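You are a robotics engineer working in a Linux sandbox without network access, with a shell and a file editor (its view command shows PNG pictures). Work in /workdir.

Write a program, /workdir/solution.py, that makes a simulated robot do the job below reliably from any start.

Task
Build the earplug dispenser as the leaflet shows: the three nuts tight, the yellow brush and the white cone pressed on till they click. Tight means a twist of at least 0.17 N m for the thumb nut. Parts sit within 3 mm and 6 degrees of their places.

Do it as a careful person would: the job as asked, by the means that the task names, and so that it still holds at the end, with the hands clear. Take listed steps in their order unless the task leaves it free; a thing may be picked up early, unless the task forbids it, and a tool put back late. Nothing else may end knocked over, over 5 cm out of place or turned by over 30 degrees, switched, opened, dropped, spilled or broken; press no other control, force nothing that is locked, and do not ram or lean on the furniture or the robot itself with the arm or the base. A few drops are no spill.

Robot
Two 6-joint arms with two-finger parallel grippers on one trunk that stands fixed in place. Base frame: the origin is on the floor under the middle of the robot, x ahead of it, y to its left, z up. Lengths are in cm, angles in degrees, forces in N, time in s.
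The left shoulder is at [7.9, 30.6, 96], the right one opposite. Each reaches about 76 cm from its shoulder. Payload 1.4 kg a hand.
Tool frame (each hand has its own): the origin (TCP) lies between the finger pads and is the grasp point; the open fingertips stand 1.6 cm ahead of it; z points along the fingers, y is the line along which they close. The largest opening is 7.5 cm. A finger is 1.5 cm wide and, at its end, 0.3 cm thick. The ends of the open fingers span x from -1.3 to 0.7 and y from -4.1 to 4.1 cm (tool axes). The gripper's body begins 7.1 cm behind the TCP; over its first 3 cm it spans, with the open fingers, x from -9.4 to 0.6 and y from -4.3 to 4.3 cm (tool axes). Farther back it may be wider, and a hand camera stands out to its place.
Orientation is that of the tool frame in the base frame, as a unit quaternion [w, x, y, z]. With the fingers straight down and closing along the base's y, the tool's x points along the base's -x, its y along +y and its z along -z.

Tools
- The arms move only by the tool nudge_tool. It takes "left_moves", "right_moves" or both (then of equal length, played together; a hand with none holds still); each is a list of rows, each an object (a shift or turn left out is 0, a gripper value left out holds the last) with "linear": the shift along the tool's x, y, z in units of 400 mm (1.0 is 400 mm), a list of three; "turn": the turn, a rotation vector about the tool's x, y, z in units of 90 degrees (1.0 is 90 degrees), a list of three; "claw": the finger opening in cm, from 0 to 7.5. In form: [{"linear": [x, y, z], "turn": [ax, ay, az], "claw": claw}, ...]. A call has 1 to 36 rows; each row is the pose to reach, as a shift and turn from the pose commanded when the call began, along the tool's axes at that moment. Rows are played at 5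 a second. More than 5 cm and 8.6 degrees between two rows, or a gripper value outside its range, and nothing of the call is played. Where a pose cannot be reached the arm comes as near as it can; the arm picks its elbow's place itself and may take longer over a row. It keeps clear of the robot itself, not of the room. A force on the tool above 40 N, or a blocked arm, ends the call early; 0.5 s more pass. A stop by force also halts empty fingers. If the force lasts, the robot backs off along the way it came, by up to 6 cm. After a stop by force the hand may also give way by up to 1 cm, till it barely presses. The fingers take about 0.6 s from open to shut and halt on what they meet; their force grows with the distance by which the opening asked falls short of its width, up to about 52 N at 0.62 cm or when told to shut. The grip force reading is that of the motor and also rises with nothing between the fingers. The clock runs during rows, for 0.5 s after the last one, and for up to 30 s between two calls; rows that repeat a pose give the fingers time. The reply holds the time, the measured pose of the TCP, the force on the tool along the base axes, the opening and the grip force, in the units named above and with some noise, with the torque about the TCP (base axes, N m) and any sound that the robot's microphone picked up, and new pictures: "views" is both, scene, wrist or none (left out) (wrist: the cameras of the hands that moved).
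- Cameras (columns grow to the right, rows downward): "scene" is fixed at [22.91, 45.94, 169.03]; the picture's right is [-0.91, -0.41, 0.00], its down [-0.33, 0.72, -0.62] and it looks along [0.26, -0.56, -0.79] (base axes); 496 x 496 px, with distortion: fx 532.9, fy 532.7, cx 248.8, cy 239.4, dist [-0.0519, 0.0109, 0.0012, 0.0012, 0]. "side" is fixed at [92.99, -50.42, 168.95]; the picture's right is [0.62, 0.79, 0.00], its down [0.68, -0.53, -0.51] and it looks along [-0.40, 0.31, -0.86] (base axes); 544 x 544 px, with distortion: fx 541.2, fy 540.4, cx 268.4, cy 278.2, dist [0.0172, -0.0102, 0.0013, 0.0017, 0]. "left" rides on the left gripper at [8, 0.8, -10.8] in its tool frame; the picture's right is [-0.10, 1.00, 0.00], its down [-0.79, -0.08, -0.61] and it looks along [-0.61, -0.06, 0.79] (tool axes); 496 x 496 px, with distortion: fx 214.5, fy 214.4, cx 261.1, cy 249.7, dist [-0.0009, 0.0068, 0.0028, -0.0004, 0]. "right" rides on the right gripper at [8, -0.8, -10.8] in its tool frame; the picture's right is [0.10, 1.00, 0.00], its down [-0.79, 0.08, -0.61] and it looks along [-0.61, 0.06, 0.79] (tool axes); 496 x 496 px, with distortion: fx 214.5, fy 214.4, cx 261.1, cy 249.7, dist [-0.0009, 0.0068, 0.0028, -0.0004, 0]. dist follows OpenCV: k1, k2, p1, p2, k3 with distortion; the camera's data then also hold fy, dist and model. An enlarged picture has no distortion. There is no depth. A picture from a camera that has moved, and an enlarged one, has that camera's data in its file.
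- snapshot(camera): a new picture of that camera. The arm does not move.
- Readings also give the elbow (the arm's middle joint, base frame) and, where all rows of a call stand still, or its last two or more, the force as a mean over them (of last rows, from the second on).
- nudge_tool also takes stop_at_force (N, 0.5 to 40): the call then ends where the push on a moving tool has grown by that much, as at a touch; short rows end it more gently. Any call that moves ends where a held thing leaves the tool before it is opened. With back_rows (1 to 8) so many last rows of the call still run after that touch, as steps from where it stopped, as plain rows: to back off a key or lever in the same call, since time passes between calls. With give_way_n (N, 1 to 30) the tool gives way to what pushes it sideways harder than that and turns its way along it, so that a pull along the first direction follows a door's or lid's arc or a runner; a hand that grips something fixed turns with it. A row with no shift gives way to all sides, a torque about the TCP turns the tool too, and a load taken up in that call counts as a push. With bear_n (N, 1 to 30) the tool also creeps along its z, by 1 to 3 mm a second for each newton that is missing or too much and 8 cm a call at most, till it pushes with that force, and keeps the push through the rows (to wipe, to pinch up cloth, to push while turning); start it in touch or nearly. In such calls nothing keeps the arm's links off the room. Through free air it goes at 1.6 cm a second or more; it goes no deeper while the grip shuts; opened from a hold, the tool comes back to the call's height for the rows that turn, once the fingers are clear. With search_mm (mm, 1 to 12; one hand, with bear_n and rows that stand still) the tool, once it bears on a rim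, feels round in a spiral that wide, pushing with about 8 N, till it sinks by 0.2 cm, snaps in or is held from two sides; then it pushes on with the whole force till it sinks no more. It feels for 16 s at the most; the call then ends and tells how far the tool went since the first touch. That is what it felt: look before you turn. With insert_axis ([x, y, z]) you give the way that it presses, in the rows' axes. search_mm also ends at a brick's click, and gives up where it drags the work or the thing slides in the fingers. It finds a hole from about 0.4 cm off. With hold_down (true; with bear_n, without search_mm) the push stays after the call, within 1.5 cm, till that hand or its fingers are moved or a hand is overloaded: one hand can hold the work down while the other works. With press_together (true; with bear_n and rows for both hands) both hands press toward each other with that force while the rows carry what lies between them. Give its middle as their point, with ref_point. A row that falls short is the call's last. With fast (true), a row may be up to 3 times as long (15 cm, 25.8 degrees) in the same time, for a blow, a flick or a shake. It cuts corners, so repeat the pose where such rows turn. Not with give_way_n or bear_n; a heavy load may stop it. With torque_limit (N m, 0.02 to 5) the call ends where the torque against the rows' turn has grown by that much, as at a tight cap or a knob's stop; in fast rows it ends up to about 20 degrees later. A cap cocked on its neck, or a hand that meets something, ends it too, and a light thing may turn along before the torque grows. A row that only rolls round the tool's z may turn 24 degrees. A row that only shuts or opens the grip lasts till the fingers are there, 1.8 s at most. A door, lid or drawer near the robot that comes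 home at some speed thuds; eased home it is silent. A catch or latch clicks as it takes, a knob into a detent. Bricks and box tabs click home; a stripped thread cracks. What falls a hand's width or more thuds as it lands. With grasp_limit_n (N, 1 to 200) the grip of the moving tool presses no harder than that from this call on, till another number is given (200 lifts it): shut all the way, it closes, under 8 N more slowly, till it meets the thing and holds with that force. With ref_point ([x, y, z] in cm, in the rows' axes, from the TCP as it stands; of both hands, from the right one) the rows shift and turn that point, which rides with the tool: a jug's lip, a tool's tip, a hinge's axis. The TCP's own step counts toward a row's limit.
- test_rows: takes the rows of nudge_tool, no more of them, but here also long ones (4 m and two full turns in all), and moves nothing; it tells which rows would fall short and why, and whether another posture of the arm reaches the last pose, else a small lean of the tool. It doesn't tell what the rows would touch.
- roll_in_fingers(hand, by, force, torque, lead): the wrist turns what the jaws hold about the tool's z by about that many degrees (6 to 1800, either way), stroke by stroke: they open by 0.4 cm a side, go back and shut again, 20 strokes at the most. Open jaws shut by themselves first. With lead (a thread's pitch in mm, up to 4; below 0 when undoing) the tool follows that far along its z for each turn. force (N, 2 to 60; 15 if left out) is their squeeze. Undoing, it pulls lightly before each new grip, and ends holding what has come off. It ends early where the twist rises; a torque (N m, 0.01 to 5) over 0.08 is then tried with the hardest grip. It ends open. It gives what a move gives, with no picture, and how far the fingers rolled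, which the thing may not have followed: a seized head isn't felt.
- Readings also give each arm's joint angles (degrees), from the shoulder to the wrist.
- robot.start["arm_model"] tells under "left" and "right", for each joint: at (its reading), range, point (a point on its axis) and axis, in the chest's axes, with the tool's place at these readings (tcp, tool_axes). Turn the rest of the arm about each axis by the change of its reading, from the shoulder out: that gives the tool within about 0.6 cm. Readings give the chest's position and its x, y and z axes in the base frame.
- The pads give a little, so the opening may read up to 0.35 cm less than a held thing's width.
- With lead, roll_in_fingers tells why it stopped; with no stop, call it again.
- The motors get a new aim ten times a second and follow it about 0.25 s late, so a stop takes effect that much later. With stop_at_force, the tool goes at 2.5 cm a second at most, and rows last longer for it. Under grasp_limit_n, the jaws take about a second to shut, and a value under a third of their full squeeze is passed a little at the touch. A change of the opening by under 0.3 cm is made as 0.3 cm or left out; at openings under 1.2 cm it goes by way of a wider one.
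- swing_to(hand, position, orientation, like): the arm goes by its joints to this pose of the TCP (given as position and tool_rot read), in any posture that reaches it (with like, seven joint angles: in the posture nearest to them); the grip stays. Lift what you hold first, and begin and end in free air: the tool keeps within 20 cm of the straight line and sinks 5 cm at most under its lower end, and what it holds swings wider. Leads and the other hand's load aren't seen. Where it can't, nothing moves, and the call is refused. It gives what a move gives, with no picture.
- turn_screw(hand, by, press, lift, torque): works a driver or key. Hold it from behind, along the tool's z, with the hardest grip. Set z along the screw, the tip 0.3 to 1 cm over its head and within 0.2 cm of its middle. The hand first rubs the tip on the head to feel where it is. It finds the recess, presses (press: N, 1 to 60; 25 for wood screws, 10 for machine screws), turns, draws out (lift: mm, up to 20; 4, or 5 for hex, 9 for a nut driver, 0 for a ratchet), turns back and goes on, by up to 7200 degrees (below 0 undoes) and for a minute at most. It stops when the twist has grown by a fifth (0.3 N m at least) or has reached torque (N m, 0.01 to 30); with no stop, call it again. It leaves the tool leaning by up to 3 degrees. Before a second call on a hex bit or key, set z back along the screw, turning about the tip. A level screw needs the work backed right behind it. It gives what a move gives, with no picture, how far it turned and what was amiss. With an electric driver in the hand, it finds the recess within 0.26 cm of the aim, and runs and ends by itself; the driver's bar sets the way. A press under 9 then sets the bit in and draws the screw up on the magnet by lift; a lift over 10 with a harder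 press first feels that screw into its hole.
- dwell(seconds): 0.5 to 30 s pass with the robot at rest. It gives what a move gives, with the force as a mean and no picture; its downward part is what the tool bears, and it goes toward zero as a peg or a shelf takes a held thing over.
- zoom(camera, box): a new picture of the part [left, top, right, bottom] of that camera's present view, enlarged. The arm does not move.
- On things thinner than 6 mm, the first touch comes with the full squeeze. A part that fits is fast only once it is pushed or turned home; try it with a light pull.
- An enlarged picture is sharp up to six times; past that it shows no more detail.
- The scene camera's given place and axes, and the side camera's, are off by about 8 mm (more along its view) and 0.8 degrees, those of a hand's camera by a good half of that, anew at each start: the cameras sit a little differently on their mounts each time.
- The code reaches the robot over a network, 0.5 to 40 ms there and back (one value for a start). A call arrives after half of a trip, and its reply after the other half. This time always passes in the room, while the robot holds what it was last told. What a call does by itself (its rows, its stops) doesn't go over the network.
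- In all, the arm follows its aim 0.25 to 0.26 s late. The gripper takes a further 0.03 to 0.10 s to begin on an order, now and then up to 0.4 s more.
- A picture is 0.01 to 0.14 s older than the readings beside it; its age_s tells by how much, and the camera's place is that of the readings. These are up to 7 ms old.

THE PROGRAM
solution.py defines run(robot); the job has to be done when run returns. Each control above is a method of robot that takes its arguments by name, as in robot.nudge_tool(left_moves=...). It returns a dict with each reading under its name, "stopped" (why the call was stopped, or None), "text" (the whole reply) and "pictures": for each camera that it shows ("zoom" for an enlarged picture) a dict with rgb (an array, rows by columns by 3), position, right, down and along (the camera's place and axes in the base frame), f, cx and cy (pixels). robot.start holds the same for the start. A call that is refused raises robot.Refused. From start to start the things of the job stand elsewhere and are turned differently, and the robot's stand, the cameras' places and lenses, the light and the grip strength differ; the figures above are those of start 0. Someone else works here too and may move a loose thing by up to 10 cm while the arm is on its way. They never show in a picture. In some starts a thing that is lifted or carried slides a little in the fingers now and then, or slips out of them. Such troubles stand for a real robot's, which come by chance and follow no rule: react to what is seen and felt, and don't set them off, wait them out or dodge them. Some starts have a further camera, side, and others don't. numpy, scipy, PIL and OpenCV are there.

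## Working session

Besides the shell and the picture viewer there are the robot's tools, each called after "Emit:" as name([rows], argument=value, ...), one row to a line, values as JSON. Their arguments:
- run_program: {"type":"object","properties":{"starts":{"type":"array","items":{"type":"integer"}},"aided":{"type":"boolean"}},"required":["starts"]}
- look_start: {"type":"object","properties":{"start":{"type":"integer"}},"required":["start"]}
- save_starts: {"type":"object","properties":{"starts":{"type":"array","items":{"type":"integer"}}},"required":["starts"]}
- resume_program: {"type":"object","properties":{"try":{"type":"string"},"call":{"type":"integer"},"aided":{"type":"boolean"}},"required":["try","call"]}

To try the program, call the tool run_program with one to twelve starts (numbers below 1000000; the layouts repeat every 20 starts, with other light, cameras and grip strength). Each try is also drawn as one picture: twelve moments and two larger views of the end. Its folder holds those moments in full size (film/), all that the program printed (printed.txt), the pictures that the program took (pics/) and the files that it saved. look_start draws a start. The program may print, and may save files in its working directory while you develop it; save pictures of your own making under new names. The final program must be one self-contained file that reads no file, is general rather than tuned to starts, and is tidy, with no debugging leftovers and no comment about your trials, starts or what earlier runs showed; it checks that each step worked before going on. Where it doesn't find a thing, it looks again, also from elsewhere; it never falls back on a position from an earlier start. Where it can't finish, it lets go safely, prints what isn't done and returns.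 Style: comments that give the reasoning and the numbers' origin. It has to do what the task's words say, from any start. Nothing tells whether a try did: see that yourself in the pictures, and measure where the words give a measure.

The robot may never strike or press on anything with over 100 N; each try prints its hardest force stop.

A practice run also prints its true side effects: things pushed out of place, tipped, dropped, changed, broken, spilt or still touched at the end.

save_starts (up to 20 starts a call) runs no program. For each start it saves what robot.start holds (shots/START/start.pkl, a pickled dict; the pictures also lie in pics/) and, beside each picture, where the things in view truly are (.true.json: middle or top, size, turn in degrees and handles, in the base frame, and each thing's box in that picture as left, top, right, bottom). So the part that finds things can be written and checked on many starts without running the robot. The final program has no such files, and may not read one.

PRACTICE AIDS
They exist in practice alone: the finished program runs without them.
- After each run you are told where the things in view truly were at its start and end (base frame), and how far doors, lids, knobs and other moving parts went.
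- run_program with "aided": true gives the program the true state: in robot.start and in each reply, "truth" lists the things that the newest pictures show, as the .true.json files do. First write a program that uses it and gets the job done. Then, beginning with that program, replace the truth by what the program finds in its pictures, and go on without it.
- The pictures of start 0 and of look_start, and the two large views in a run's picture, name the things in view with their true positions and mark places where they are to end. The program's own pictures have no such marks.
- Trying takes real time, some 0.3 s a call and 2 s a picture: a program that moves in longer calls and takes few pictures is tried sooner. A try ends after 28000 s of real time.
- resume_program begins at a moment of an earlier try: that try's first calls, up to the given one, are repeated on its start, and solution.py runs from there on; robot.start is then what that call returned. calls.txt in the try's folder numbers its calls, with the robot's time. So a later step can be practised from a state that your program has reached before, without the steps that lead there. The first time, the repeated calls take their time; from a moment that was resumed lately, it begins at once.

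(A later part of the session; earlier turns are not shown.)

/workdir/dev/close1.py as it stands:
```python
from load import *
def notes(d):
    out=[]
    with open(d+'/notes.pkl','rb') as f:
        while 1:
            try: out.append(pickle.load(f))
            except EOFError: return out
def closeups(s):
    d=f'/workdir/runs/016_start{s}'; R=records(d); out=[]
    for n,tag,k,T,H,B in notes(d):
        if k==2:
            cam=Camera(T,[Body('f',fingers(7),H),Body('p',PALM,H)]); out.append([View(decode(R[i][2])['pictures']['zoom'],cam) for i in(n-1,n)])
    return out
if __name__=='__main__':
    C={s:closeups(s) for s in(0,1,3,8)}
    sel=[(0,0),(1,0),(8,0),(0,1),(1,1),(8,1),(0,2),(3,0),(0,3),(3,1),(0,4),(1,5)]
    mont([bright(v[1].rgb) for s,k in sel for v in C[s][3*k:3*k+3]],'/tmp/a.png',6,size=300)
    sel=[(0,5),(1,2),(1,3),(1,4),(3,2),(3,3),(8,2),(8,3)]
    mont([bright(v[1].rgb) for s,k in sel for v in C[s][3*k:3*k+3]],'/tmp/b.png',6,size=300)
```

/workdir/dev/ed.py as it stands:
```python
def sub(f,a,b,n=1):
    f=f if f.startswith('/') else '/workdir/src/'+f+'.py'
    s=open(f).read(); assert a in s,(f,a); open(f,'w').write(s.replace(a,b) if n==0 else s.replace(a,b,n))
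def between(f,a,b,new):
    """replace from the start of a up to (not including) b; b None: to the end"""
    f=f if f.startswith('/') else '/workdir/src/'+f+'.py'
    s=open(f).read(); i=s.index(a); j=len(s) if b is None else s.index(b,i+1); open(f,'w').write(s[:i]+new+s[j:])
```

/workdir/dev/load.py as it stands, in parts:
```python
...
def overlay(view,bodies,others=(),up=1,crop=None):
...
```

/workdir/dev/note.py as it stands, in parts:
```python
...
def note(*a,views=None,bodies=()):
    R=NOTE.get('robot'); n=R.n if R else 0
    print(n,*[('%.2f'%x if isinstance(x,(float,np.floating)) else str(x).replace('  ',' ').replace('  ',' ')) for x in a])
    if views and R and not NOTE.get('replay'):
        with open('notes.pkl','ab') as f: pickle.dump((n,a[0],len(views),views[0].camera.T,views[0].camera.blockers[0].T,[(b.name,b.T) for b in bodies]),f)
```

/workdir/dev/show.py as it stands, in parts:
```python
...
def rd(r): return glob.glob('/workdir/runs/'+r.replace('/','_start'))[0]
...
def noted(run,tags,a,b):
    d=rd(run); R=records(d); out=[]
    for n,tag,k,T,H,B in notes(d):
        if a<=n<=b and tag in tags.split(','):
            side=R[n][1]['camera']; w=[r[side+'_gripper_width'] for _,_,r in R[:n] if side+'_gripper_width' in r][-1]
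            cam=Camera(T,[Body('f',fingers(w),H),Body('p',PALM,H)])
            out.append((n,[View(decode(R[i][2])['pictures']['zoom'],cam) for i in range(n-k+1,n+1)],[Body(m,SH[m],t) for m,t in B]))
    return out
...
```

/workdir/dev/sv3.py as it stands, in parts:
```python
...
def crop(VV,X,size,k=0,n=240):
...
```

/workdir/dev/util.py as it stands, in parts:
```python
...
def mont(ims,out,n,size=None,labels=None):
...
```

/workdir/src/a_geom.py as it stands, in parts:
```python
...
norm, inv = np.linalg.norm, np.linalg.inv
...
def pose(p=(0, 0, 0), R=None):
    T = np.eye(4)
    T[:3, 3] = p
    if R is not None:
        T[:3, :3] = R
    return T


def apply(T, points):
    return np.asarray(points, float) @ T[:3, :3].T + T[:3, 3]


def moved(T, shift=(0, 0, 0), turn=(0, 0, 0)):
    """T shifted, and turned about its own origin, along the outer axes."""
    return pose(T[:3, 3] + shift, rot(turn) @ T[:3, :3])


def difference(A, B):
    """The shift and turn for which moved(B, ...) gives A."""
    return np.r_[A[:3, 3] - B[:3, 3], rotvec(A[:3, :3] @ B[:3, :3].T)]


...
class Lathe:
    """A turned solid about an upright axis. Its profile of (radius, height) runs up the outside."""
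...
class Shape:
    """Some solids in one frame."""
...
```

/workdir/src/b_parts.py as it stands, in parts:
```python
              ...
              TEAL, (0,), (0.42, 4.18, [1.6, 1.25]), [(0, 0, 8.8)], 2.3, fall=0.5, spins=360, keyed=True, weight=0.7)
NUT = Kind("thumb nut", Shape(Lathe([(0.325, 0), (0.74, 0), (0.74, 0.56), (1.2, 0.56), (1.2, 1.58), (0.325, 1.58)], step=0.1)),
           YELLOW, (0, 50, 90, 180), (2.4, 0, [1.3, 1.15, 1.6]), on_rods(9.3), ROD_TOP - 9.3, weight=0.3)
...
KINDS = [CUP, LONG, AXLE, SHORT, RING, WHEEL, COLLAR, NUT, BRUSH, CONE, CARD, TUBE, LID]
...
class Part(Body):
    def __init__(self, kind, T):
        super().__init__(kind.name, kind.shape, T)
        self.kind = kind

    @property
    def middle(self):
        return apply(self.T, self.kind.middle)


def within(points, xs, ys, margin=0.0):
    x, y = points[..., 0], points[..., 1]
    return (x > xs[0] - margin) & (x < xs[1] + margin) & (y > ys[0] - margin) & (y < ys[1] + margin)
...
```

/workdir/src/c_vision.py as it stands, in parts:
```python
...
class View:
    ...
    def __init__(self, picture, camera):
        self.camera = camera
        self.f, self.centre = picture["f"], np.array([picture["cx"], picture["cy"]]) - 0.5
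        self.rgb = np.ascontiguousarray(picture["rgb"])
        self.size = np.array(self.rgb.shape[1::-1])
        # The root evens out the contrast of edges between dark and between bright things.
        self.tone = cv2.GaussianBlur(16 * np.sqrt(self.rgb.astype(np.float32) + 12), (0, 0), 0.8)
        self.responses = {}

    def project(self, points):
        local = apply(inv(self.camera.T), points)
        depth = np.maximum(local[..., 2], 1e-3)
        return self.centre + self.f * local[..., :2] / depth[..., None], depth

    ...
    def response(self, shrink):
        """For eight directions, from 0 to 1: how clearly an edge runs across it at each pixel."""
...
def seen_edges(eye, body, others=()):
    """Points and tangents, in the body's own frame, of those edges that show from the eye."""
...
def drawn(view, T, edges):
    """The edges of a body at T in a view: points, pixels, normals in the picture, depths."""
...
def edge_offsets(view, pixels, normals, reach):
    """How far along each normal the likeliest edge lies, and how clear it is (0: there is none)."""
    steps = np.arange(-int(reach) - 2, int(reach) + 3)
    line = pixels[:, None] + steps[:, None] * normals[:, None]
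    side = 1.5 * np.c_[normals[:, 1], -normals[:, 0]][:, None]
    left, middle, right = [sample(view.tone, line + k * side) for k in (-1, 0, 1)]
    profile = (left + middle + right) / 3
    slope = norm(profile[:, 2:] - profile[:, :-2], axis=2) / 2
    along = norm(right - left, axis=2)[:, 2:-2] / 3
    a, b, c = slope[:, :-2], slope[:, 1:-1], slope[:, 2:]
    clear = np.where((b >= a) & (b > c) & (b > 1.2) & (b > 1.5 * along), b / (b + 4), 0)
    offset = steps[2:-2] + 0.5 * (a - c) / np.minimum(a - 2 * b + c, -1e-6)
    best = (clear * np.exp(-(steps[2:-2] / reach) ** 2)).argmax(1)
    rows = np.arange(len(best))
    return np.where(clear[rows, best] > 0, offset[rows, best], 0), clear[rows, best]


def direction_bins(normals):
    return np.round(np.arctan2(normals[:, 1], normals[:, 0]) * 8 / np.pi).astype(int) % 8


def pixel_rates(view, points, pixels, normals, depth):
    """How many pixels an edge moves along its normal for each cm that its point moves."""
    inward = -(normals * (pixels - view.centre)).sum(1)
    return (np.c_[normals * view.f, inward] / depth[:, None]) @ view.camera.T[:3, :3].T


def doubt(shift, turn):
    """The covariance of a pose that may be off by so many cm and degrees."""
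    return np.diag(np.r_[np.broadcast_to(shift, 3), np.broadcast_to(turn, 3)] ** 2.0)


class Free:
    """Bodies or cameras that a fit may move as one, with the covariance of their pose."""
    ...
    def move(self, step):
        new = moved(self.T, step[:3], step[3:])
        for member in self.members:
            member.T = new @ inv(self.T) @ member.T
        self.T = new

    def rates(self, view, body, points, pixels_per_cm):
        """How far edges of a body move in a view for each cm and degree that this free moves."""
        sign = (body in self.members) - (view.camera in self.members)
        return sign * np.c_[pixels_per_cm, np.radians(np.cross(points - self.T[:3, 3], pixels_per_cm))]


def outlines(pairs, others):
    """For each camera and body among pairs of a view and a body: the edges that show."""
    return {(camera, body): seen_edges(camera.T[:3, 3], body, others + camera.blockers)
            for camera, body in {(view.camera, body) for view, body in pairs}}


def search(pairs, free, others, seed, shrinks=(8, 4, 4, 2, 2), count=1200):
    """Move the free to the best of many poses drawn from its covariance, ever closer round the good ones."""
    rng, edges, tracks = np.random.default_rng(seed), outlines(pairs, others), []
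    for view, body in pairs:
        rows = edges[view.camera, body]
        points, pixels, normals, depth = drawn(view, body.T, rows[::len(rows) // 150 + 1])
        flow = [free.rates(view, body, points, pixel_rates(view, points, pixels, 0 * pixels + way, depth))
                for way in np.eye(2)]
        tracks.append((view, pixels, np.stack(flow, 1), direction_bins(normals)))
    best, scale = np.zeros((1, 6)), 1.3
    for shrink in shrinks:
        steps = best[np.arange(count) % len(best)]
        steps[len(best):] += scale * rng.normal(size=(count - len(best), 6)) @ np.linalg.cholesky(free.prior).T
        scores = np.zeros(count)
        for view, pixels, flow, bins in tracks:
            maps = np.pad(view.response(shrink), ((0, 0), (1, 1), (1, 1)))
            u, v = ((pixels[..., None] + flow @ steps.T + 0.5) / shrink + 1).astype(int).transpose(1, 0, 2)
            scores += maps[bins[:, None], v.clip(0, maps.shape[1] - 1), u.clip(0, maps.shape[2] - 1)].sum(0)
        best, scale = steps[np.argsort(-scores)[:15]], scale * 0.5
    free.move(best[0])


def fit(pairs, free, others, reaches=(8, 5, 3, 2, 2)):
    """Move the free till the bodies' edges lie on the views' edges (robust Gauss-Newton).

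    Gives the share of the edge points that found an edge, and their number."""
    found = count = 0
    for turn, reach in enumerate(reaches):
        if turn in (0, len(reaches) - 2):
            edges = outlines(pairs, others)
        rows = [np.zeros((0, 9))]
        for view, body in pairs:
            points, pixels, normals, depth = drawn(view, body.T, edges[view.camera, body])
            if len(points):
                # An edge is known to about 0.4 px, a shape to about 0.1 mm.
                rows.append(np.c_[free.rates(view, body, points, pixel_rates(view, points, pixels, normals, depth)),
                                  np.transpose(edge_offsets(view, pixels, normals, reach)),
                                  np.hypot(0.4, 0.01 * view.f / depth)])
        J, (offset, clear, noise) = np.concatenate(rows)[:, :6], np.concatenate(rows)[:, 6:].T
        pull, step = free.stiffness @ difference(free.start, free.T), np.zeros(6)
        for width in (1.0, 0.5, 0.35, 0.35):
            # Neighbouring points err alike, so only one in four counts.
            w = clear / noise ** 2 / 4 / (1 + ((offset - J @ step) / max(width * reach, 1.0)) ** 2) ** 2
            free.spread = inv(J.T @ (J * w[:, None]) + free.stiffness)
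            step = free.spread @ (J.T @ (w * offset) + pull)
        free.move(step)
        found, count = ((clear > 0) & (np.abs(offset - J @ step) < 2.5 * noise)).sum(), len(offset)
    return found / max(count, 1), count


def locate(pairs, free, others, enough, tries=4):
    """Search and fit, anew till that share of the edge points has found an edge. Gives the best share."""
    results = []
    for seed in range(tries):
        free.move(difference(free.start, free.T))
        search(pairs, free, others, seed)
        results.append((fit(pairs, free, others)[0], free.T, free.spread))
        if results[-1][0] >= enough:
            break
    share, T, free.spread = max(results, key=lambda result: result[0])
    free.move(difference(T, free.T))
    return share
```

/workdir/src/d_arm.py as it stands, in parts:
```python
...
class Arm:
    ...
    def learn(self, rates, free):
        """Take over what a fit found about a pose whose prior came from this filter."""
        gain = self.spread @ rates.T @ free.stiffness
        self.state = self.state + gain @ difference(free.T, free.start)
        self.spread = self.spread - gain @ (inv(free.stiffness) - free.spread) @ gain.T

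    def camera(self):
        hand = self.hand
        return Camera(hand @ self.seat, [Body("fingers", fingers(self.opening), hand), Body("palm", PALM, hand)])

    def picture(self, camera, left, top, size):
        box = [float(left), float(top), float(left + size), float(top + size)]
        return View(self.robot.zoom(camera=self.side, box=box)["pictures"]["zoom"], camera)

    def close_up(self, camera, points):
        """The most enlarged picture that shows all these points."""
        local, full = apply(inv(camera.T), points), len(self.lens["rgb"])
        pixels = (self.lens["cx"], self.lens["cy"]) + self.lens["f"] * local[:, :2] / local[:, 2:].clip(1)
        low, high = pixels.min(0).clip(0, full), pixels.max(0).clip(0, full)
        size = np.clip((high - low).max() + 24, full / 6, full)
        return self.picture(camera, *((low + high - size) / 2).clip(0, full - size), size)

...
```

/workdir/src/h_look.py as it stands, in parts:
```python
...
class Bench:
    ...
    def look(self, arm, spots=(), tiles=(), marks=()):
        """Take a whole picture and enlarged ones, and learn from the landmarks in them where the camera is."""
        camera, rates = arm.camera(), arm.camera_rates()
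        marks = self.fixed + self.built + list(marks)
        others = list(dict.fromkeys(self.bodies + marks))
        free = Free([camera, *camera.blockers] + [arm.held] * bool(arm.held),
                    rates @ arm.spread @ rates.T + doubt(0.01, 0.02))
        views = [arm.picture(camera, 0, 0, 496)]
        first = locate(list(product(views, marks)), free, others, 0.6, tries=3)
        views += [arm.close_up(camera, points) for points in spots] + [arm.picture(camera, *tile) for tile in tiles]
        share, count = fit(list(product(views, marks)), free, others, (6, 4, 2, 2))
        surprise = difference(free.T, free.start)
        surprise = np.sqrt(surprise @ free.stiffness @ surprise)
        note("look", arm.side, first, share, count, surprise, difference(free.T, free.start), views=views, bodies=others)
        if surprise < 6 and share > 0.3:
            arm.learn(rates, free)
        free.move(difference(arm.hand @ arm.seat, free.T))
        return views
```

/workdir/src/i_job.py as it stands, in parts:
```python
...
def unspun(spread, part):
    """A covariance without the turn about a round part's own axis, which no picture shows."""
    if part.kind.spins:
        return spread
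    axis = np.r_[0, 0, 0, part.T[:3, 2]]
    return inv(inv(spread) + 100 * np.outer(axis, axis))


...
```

View /tmp/a.png

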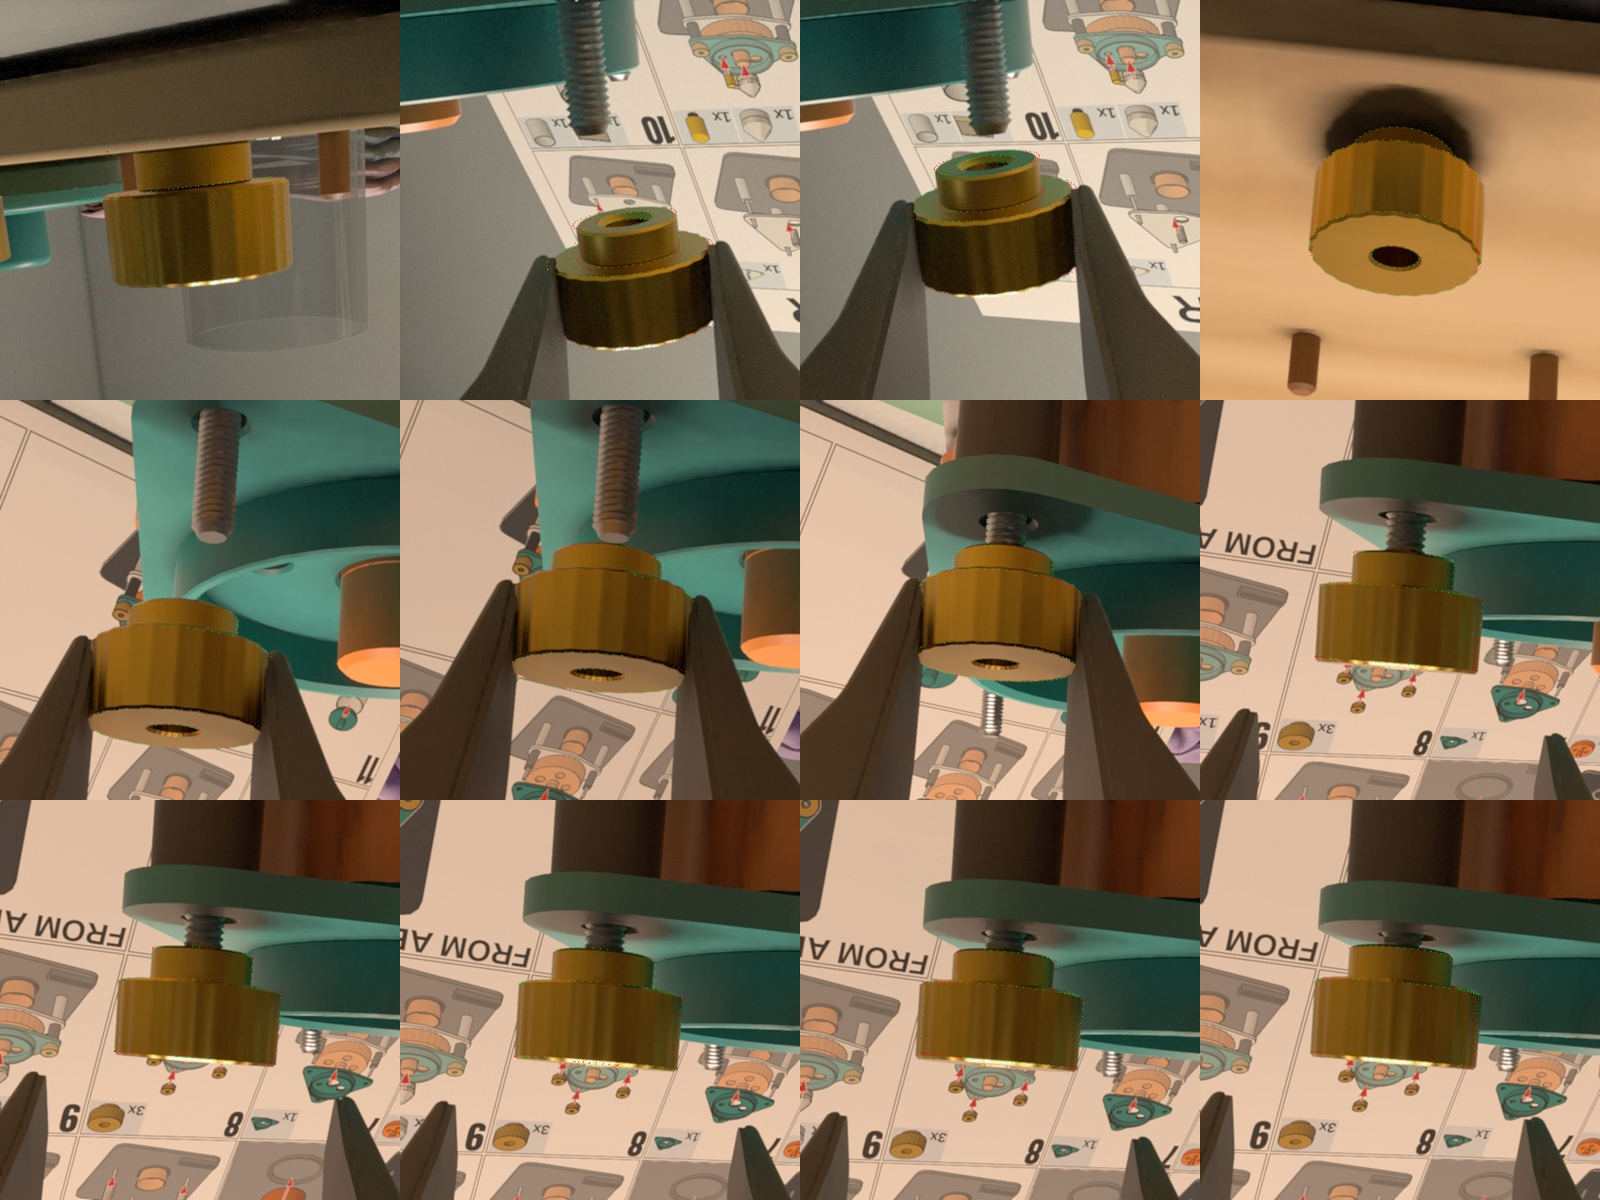

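```bash
cd /workdir/dev; python - <<'E'
from ed import *
sub('b_parts',"""Shape(Lathe([(0.325, 0), (0.74, 0), (0.74, 0.56), (1.2, 0.56), (1.2, 1.58), (0.325, 1.58)], step=0.1)),""",
"""Shape(Lathe([(0.325, 0.08), (0.41, 0), (0.74, 0), (0.74, 0.55), (1.2, 0.55), (1.2, 1.57), (0.325, 1.57)],
                                     step=0.1)),""")
E
cat > t_loc.py <<'E'
from show import *
KN={k.name:k for k in KINDS}
def collect(runs):
    items=[]
    for run in runs:
        d=rd(run); names={}
        for l in open(d+'/log.txt'):
            for k in KN:
                for t in('held','refit'):
                    if f' {t} {k} ' in l: names[int(l.split()[0])]=(t,k)
        for n,V,B in noted(run,'held,refit',0,9999):
            t,name=names[n]; B=[Part(KN[b.name],b.T) if b.name in KN else b for b in B]; v=V[-1]
            b=min([b for b in B if b.name==name],key=lambda b:norm(v.project(b.middle)[0]-248))
            if KN[name].size<3 and len(drawn(v,b.T,seen_edges(v.camera.T[:3,3],b,B+v.camera.blockers))[0])>30: items.append((f'{run}/{n}/{t}/{name}',V[1:] or V,b,B))
    return items
def trial(it,T,**k):
    _,V,b,B=it; b.T=T; F=Free([b],unspun(doubt((.4,.4,.15),5),b),pose(b.middle)); s=locate([(v,b) for v in V],F,B,**k); return s,b.T
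def bench(items,n=3,**k):
    rng=np.random.default_rng(1); E=[]; t=time.time()
    for it in items:
        b=it[2]; T=REF[it[0]][1]; m=apply(T,b.kind.middle); e=[]
        for i in range(n):
            D=moved(pose(m),rng.normal(size=3)*(.35,.35,.1),rng.normal(size=3)*3)@pose(-m); trial(it,D@T,**k); e.append(norm(b.middle-m))
        E.append(e)
        for v in it[1]: v.responses.clear()
    E=np.array(E); print(k,'med %.3f >.12: %.3f >.3: %.3f  t %.2f'%(np.median(E),(E>.12).mean(),(E>.3).mean(),(time.time()-t)/E.size)); return E
items=collect(['021/8'])+collect(['020/8'])[::2]+collect(['017/8','017/3','017/6','017/0'])[::3]
try: REF=pickle.load(open('/tmp/ref.pkl','rb'))
except Exception:
    REF={}
    for it in items:
        REF[it[0]]=trial(it,trial(it,it[2].T,enough=2,tries=8)[1],enough=2,tries=8)
        for v in it[1]: v.responses.clear()
    pickle.dump(REF,open('/tmp/ref.pkl','wb'))
if __name__=='__main__':
    print(len(items),np.array([r[0] for r in REF.values()])); bench(items,enough=.6); bench(items,enough=2,tries=3)
E
timeout 550 python t_loc.py
```

```text
48 [0.8  0.8  0.79 0.97 0.93 0.78 0.77 0.8  0.78 0.79 0.77 0.8  0.92 0.93 0.94 0.83 0.95 1.   0.96 0.96 0.94 0.94 0.93 0.74 0.93 0.87 0.93 0.93 0.96 0.9  0.99 0.86 0.93 0.95 0.96 0.95 0.82 0.77 0.95
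 0.94 0.96 0.96 0.9  0.95 0.48 0.72 0.87 0.86]
{'enough': 0.6} med 0.016 >.12: 0.160 >.3: 0.076  t 0.02
{'enough': 2, 'tries': 3} med 0.011 >.12: 0.118 >.3: 0.076  t 0.06
```

```bash
cd /workdir/dev; python - <<'E'
from ed import *
between('c_vision','def search(','def fit(','''def balance(bins):
    """Weights that keep the few edge points that run one way from being outvoted by the many that run another."""
    return 1 / np.sqrt(np.bincount(bins)[bins] + 10)


def search(pairs, free, others, seed, count=1500):
    """Move the free to the best of many poses drawn from its covariance, ever closer round the good ones."""
    rng, edges, tracks = np.random.default_rng(seed), outlines(pairs, others), []
    for view, body in pairs:
        rows = edges[view.camera, body]
        points, pixels, normals, depth = drawn(view, body.T, rows[::len(rows) // 150 + 1])
        flow = [free.rates(view, body, points, pixel_rates(view, points, pixels, 0 * pixels + way, depth))
                for way in np.eye(2)]
        tracks.append((view, pixels, np.stack(flow, 1), direction_bins(normals)))
    flows = np.concatenate([flow for _, _, flow, _ in tracks]).reshape(-1, 6)
    metric = 2 * flows.T @ flows / max(len(flows), 1)
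    best = np.zeros((1, 6))
    first = 16 if np.trace(metric @ free.prior) > 30 ** 2 else 8
    for shrink, reach in ((first, np.inf), (8, first), (4, 6), (4, 4), (2, 2.5), (2, 1.5)):
        # Each round moves the edges by about its reach in pixels, however far that takes the pose.
        spread = inv(free.stiffness / 1.3 + metric / reach ** 2)
        steps = best[np.arange(count) % len(best)]
        steps[len(best):] += rng.normal(size=(count - len(best), 6)) @ np.linalg.cholesky(spread).T
        scores = np.zeros(count)
        for view, pixels, flow, bins in tracks:
            maps = np.pad(view.response(shrink), ((0, 0), (1, 1), (1, 1)))
            u, v = ((pixels[..., None] + flow @ steps.T + 0.5) / shrink + 1).astype(int).transpose(1, 0, 2)
            scores += balance(bins) @ maps[bins[:, None], v.clip(0, maps.shape[1] - 1), u.clip(0, maps.shape[2] - 1)]
        best = steps[np.argsort(-scores * (1 - 0.003 * (steps @ free.stiffness * steps).sum(1)))[:20]]
    free.move(best[0])


''')
between('c_vision','def fit(',None,'''def fit(pairs, free, others, reaches=(8, 5, 3, 2, 2)):
    """Move the free till the bodies' edges lie on the views' edges (robust Gauss-Newton).

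    Gives the share of the edge points that found an edge."""
    for turn, reach in enumerate(reaches):
        if turn in (0, len(reaches) - 2):
            edges = outlines(pairs, others)
        rows = [np.zeros((0, 10))]
        for view, body in pairs:
            points, pixels, normals, depth = drawn(view, body.T, edges[view.camera, body])
            if len(points):
                # An edge is known to about 0.4 px, a shape to about 0.1 mm.
                rows.append(np.c_[free.rates(view, body, points, pixel_rates(view, points, pixels, normals, depth)),
                                  np.transpose(edge_offsets(view, pixels, normals, reach)),
                                  np.hypot(0.4, 0.01 * view.f / depth), balance(direction_bins(normals))])
        J, (offset, clear, noise, votes) = np.concatenate(rows)[:, :6], np.concatenate(rows)[:, 6:].T
        pull, step = free.stiffness @ difference(free.start, free.T), np.zeros(6)
        for width in (1.0, 0.5, 0.35, 0.35):
            # Neighbouring points err alike, so only one in four counts.
            w = clear / noise ** 2 / 4 / (1 + ((offset - J @ step) / max(width * reach, 1.0)) ** 2) ** 2
            free.spread = inv(J.T @ (J * w[:, None]) + free.stiffness)
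            step = free.spread @ (J.T @ (w * offset) + pull)
        free.move(step)
    return votes @ ((clear > 0) & (np.abs(offset - J @ step) < 2.5 * noise)) / (votes.sum() + 1)


def locate(pairs, free, others, enough=1.0, tries=5):
    """Fit the free from where it is and from the results of searches, till that share of the edge points has found an edge.

    Leaves it at the best pose and gives its share."""
    results = []
    for seed in range(tries, -1, -1):
        free.move(difference(free.start, free.T))
        if seed:
            search(pairs, free, others, seed)
        share = fit(pairs, free, others)
        results.append((share - 0.002 * free.surprise ** 2, share, free.T, free.spread))
        if share >= enough:
            break
    _, share, T, free.spread = max(results, key=lambda result: result[0])
    free.move(difference(T, free.T))
    return share
''')
sub('c_vision','''    def rates(self, view, body''','''    @property
    def surprise(self):
        """How many standard deviations it has moved."""
        step = difference(self.T, self.start)
        return np.sqrt(step @ self.stiffness @ step)

    def rates(self, view, body''')
between('h_look','        first = locate(','        free.move(difference(arm.hand','''        first = locate(list(product(views, marks)), free, others, 0.6, tries=2)
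        views += [arm.close_up(camera, points) for points in spots] + [arm.picture(camera, *tile) for tile in tiles]
        share = fit(list(product(views, marks)), free, others, (6, 4, 2, 2))
        note("look", arm.side, first, share, free.surprise, difference(free.T, free.start), views=views, bodies=others)
        if free.surprise < 6 and share > 0.3:
            arm.learn(rates, free)
''')
sub('/workdir/dev/t_loc.py',"bench(items,enough=.6); bench(items,enough=2,tries=3)","bench(items,enough=.6); E=bench(items); print([(i[0],e.round(2)) for i,e in zip(items,E) if e.max()>.12])")
E
timeout 550 python t_loc.py
```

```text
48 [0.8  0.8  0.79 0.97 0.93 0.78 0.77 0.8  0.78 0.79 0.77 0.8  0.92 0.93 0.94 0.83 0.95 1.   0.96 0.96 0.94 0.94 0.93 0.74 0.93 0.87 0.93 0.93 0.96 0.9  0.99 0.86 0.93 0.95 0.96 0.95 0.82 0.77 0.95
 0.94 0.96 0.96 0.9  0.95 0.48 0.72 0.87 0.86]
{'enough': 0.6} med 0.014 >.12: 0.125 >.3: 0.042  t 0.03
{} med 0.011 >.12: 0.111 >.3: 0.062  t 0.12
[('021/8/5/refit/thumb nut', array([0.75, 0.22, 0.23])), ('020/8/99/refit/thumb nut', array([0.34, 0.33, 0.32])), ('020/8/134/refit/thumb nut', array([0.19, 0.  , 0.03])), ('017/8/355/held/glide ring', array([0.11, 0.06, 0.54])), ('017/3/53/held/cup', array([0.11, 0.01, 0.33])), ('017/3/375/held/glide ring', array([0.05, 0.22, 0.05])), ('017/6/118/held/long sleeve', array([0.15, 0.  , 0.01])), ('017/6/148/refit/long sleeve', array([0.15, 0.03, 0.14])), ('017/6/279/refit/short sleeve', array([0.46, 0.38, 0.01])), ('017/0/96/refit/long sleeve', array([0.43, 0.03, 0.1 ]))]
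```

```bash
cd /workdir/dev; cat > /tmp/t.py <<'E'
import sys; sys.path.insert(0,'/workdir/dev')
from t_loc import *
rng=np.random.default_rng(1); I=[]; L=[]
def ov(it):
    _,V,b,B=it; v=V[-1]; im=overlay(v,[b],B+v.camera.blockers); p=v.project(apply(b.T,b.shape.points))[0]; c=(p.min(0)+p.max(0))/2; r=np.ptp(p,axis=0).max()/2+25
    return Image.fromarray(im).crop((*(c-r).astype(int),*(c+r).astype(int)))
for it in items:
    if not any(k in it[0] for k in('021/8/5/','8/99/','355','3/53/','6/279','0/96/')): continue
    b=it[2]; T=REF[it[0]][1]; m=apply(T,b.kind.middle); R=[]
    for i in range(8):
        D=moved(pose(m),rng.normal(size=3)*(.35,.35,.1),rng.normal(size=3)*3)@pose(-m); s,_=trial(it,D@T); R.append((s,norm(b.middle-m),b.T))
    print(it[0],np.array([r[:2] for r in R]).T); best=max(R,key=lambda r:r[0]); far=max(R,key=lambda r:norm(r[2][:3,3]-best[2][:3,3]))
    for r in(best,far): b.T=r[2]; I.append(ov(it)); L.append('%s %.2f %.2f'%(it[0],r[0],r[1]))
mont(I,'/tmp/a.png',4,size=380,labels=L)
E
timeout 500 python /tmp/t.py
```

```text
021/8/5/refit/thumb nut [[0.65 0.69 0.69 0.72 0.62 0.63 0.72 0.7 ]
 [0.75 0.22 0.23 0.22 0.85 0.36 0.22 0.05]]
020/8/99/refit/thumb nut [[0.77 0.78 0.74 0.78 0.78 0.79 0.75 0.79]
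 [0.28 0.28 0.14 0.28 0.33 0.32 0.29 0.29]]
017/8/355/held/glide ring [[0.86 0.79 0.78 0.81 0.69 0.73 0.79 0.83]
 [0.02 0.04 0.09 0.02 0.45 0.03 0.   0.01]]
017/3/53/held/cup [[0.73 0.69 0.73 0.71 0.71 0.64 0.73 0.72]
 [0.29 0.22 0.01 0.01 0.01 0.34 0.24 0.01]]
017/6/279/refit/short sleeve [[0.43 0.44 0.44 0.44 0.46 0.4  0.43 0.39]
 [0.3  0.16 0.16 0.11 0.07 0.13 0.44 0.43]]
017/0/96/refit/long sleeve [[0.8  0.81 0.85 0.79 0.84 0.77 0.8  0.8 ]
 [0.02 0.01 0.36 0.   0.35 0.03 0.02 0.  ]]
```

View /tmp/a.png

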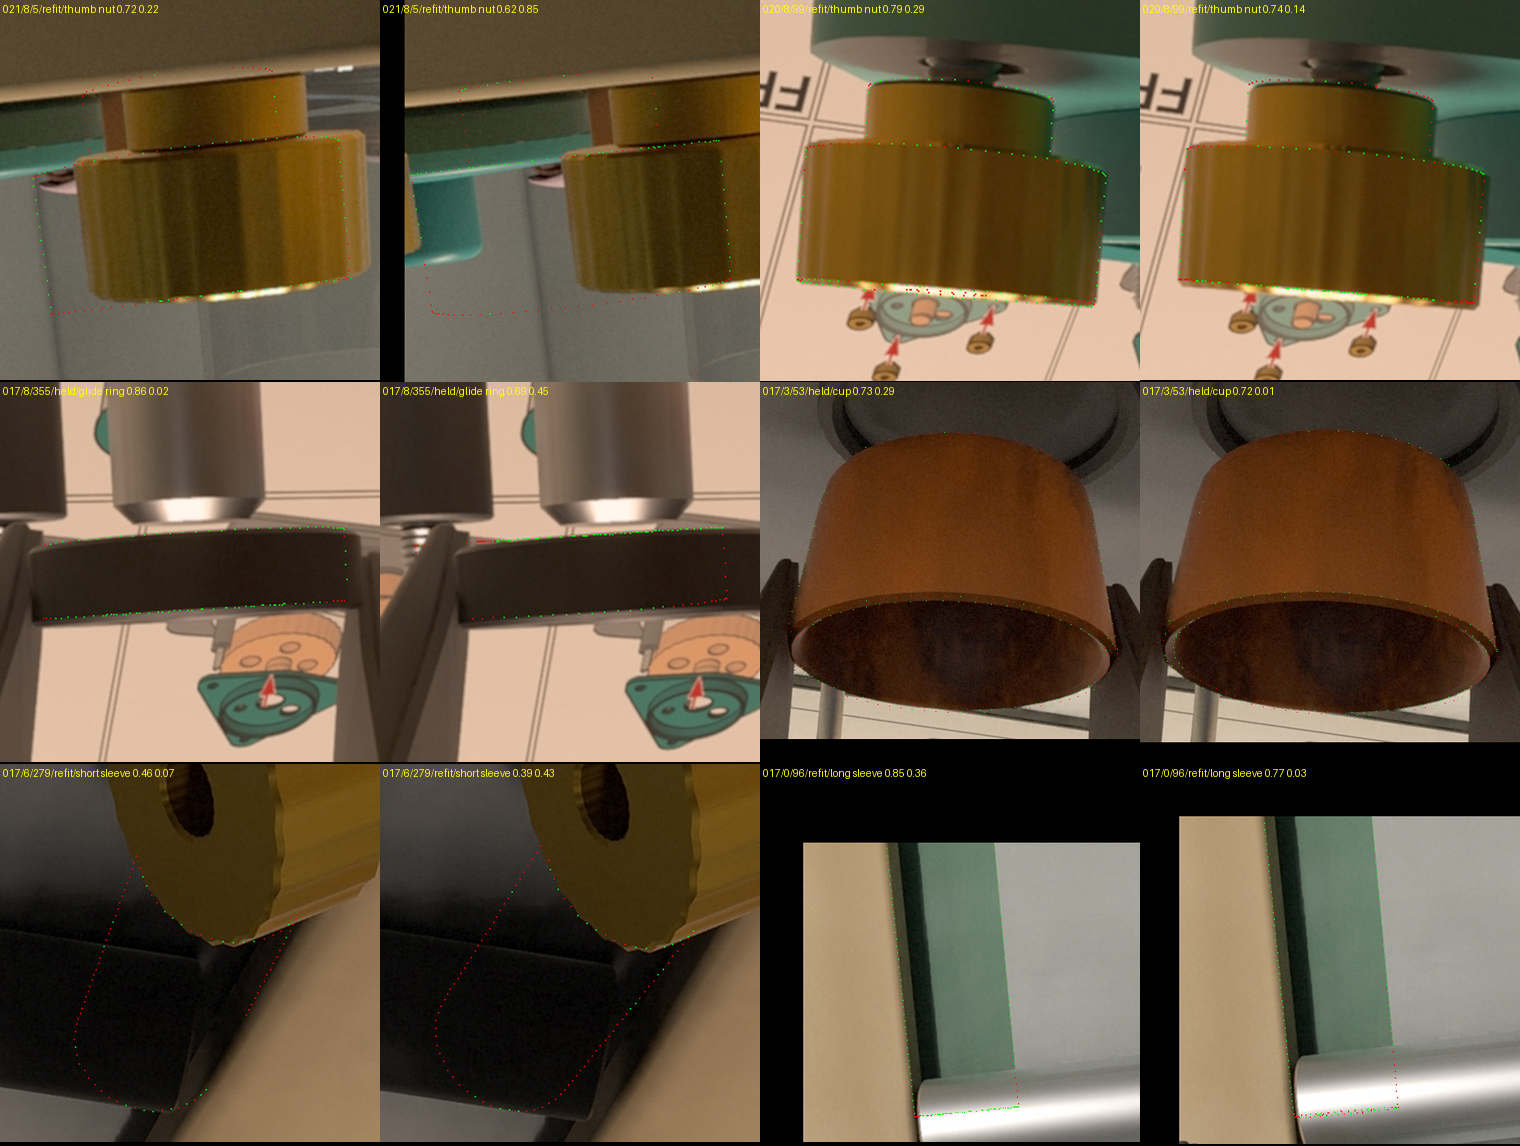

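```bash
cd /workdir/dev; python - <<'E'
from ed import *
sub('c_vision',"""        self.responses = {}
""","""        self.grain = np.median(norm(self.tone[::4, 2:] - self.tone[::4, :-2], axis=2)) / 2
        self.responses = {}
""")
sub('c_vision',"(b > 1.2) & (b > 1.5 * along), b / (b + 4), 0)","(b > 1.5 * along), (b - 0.4 - 1.2 * view.grain).clip(0) / (b + 3), 0)")
sub('c_vision',"    return votes @ ((clear > 0) & (np.abs(offset - J @ step) < 2.5 * noise)) / (votes.sum() + 1)",
"    return votes @ (np.minimum(clear / 0.4, 1) * np.exp(-((offset - J @ step) / (3 * noise)) ** 2)) / (votes.sum() + 1)")
E
cat > /tmp/t.py <<'E'
import sys; sys.path.insert(0,'/workdir/dev')
from t_loc import *
rng=np.random.default_rng(1)
for it in items:
    b=it[2]; T=b.T; s,T=trial(it,T); m=b.middle; w=[]
    for i in range(2):
        d=it[1][-1].camera.T[:3,0]*(1.3+b.kind.radius)*(1,-1)[i]; w.append(trial(it,moved(T,d))[0])
    print('%s g%.1f %.2f | %.2f %.2f'%(it[0][4:].replace('thumb ','').replace(' sleeve',''),it[1][-1].grain,s,*w),end=';  ')
    for v in it[1]: v.responses.clear()
E
timeout 500 python /tmp/t.py
```

```text
8/5/refit/nut g0.9 0.65 | 0.45 0.54;  8/13/held/nut g0.8 0.68 | 0.44 0.42;  8/16/held/nut g0.9 0.69 | 0.39 0.30;  8/3/refit/nut g0.3 0.85 | 0.17 0.19;  8/15/held/nut g0.5 0.73 | 0.55 0.30;  8/27/refit/nut g0.5 0.70 | 0.63 0.31;  8/62/refit/nut g0.6 0.57 | 0.63 0.38;  8/99/refit/nut g0.6 0.71 | 0.78 0.32;  8/134/refit/nut g0.6 0.70 | 0.80 0.38;  8/172/refit/nut g0.6 0.69 | 0.79 0.37;  8/44/refit/cup g0.5 0.69 | 0.23 0.14;  8/70/refit/cup g0.5 0.69 | 0.15 0.15;  8/89/held/long g0.4 0.80 | 0.80 0.51;  8/113/held/long g0.7 0.81 | 0.84 0.84;  8/131/refit/long g0.6 0.82 | 0.82 0.82;  8/158/refit/long g0.6 0.69 | 0.71 0.69;  8/172/held/long g0.6 0.87 | 0.39 0.87;  8/236/held/short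 g0.4 0.88 | 0.88 0.89;  8/260/refit/short g0.4 0.87 | 0.41 0.36;  8/291/refit/short g0.3 0.84 | 0.35 0.23;  8/309/held/short g0.4 0.84 | 0.85 0.84;  8/325/refit/glide ring g0.4 0.82 | 0.20 0.64;  8/355/held/glide ring g0.5 0.77 | 0.53 0.50;  3/53/held/cup g1.2 0.56 | 0.17 0.24;  3/68/refit/long g1.0 0.81 | 0.61 0.45;  3/99/refit/long g0.8 0.74 | 0.44 0.24;  3/115/held/long g1.0 0.84 | 0.48 0.83;  3/140/held/long g0.5 0.85 | 0.24 0.27;  3/160/refit/long g0.8 0.85 | 0.85 0.27;  3/192/refit/long g0.9 0.77 | 0.32 0.46;  3/250/held/short g0.9 0.85 | 0.52 0.86;  3/271/held/short g1.0 0.79 | 0.78 0.78;  3/297/refit/short g0.7 0.82 | 0.81 0.82;  3/330/refit/short g0.8 0.84 | 0.44 0.84;  3/347/held/glide ring g0.9 0.84 | 0.43 0.53;  3/375/held/glide ring g0.9 0.84 | 0.49 0.62;  6/44/refit/cup g0.5 0.65 | 0.21 0.12;  6/76/refit/cup g0.6 0.65 | 0.13 0.17;  6/97/held/long g0.4 0.85 | 0.48 0.85;  6/118/held/long g0.4 0.87 | 0.86 0.30;  6/148/refit/long g0.4 0.80 | 0.79 0.80;  6/175/refit/long g0.4 0.81 | 0.81 0.23;  6/235/held/short g0.4 0.77 | 0.77 0.78;  6/253/held/short g0.3 0.86 | 0.86 0.84;  6/279/refit/short g0.5 0.35 | 0.26 0.20;  0/56/held/cup g1.0 0.59 | 0.25 0.42;  0/77/held/long g0.7 0.78 | 0.77 0.31;  0/96/refit/long g0.7 0.73 | 0.66 0.45;  
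```

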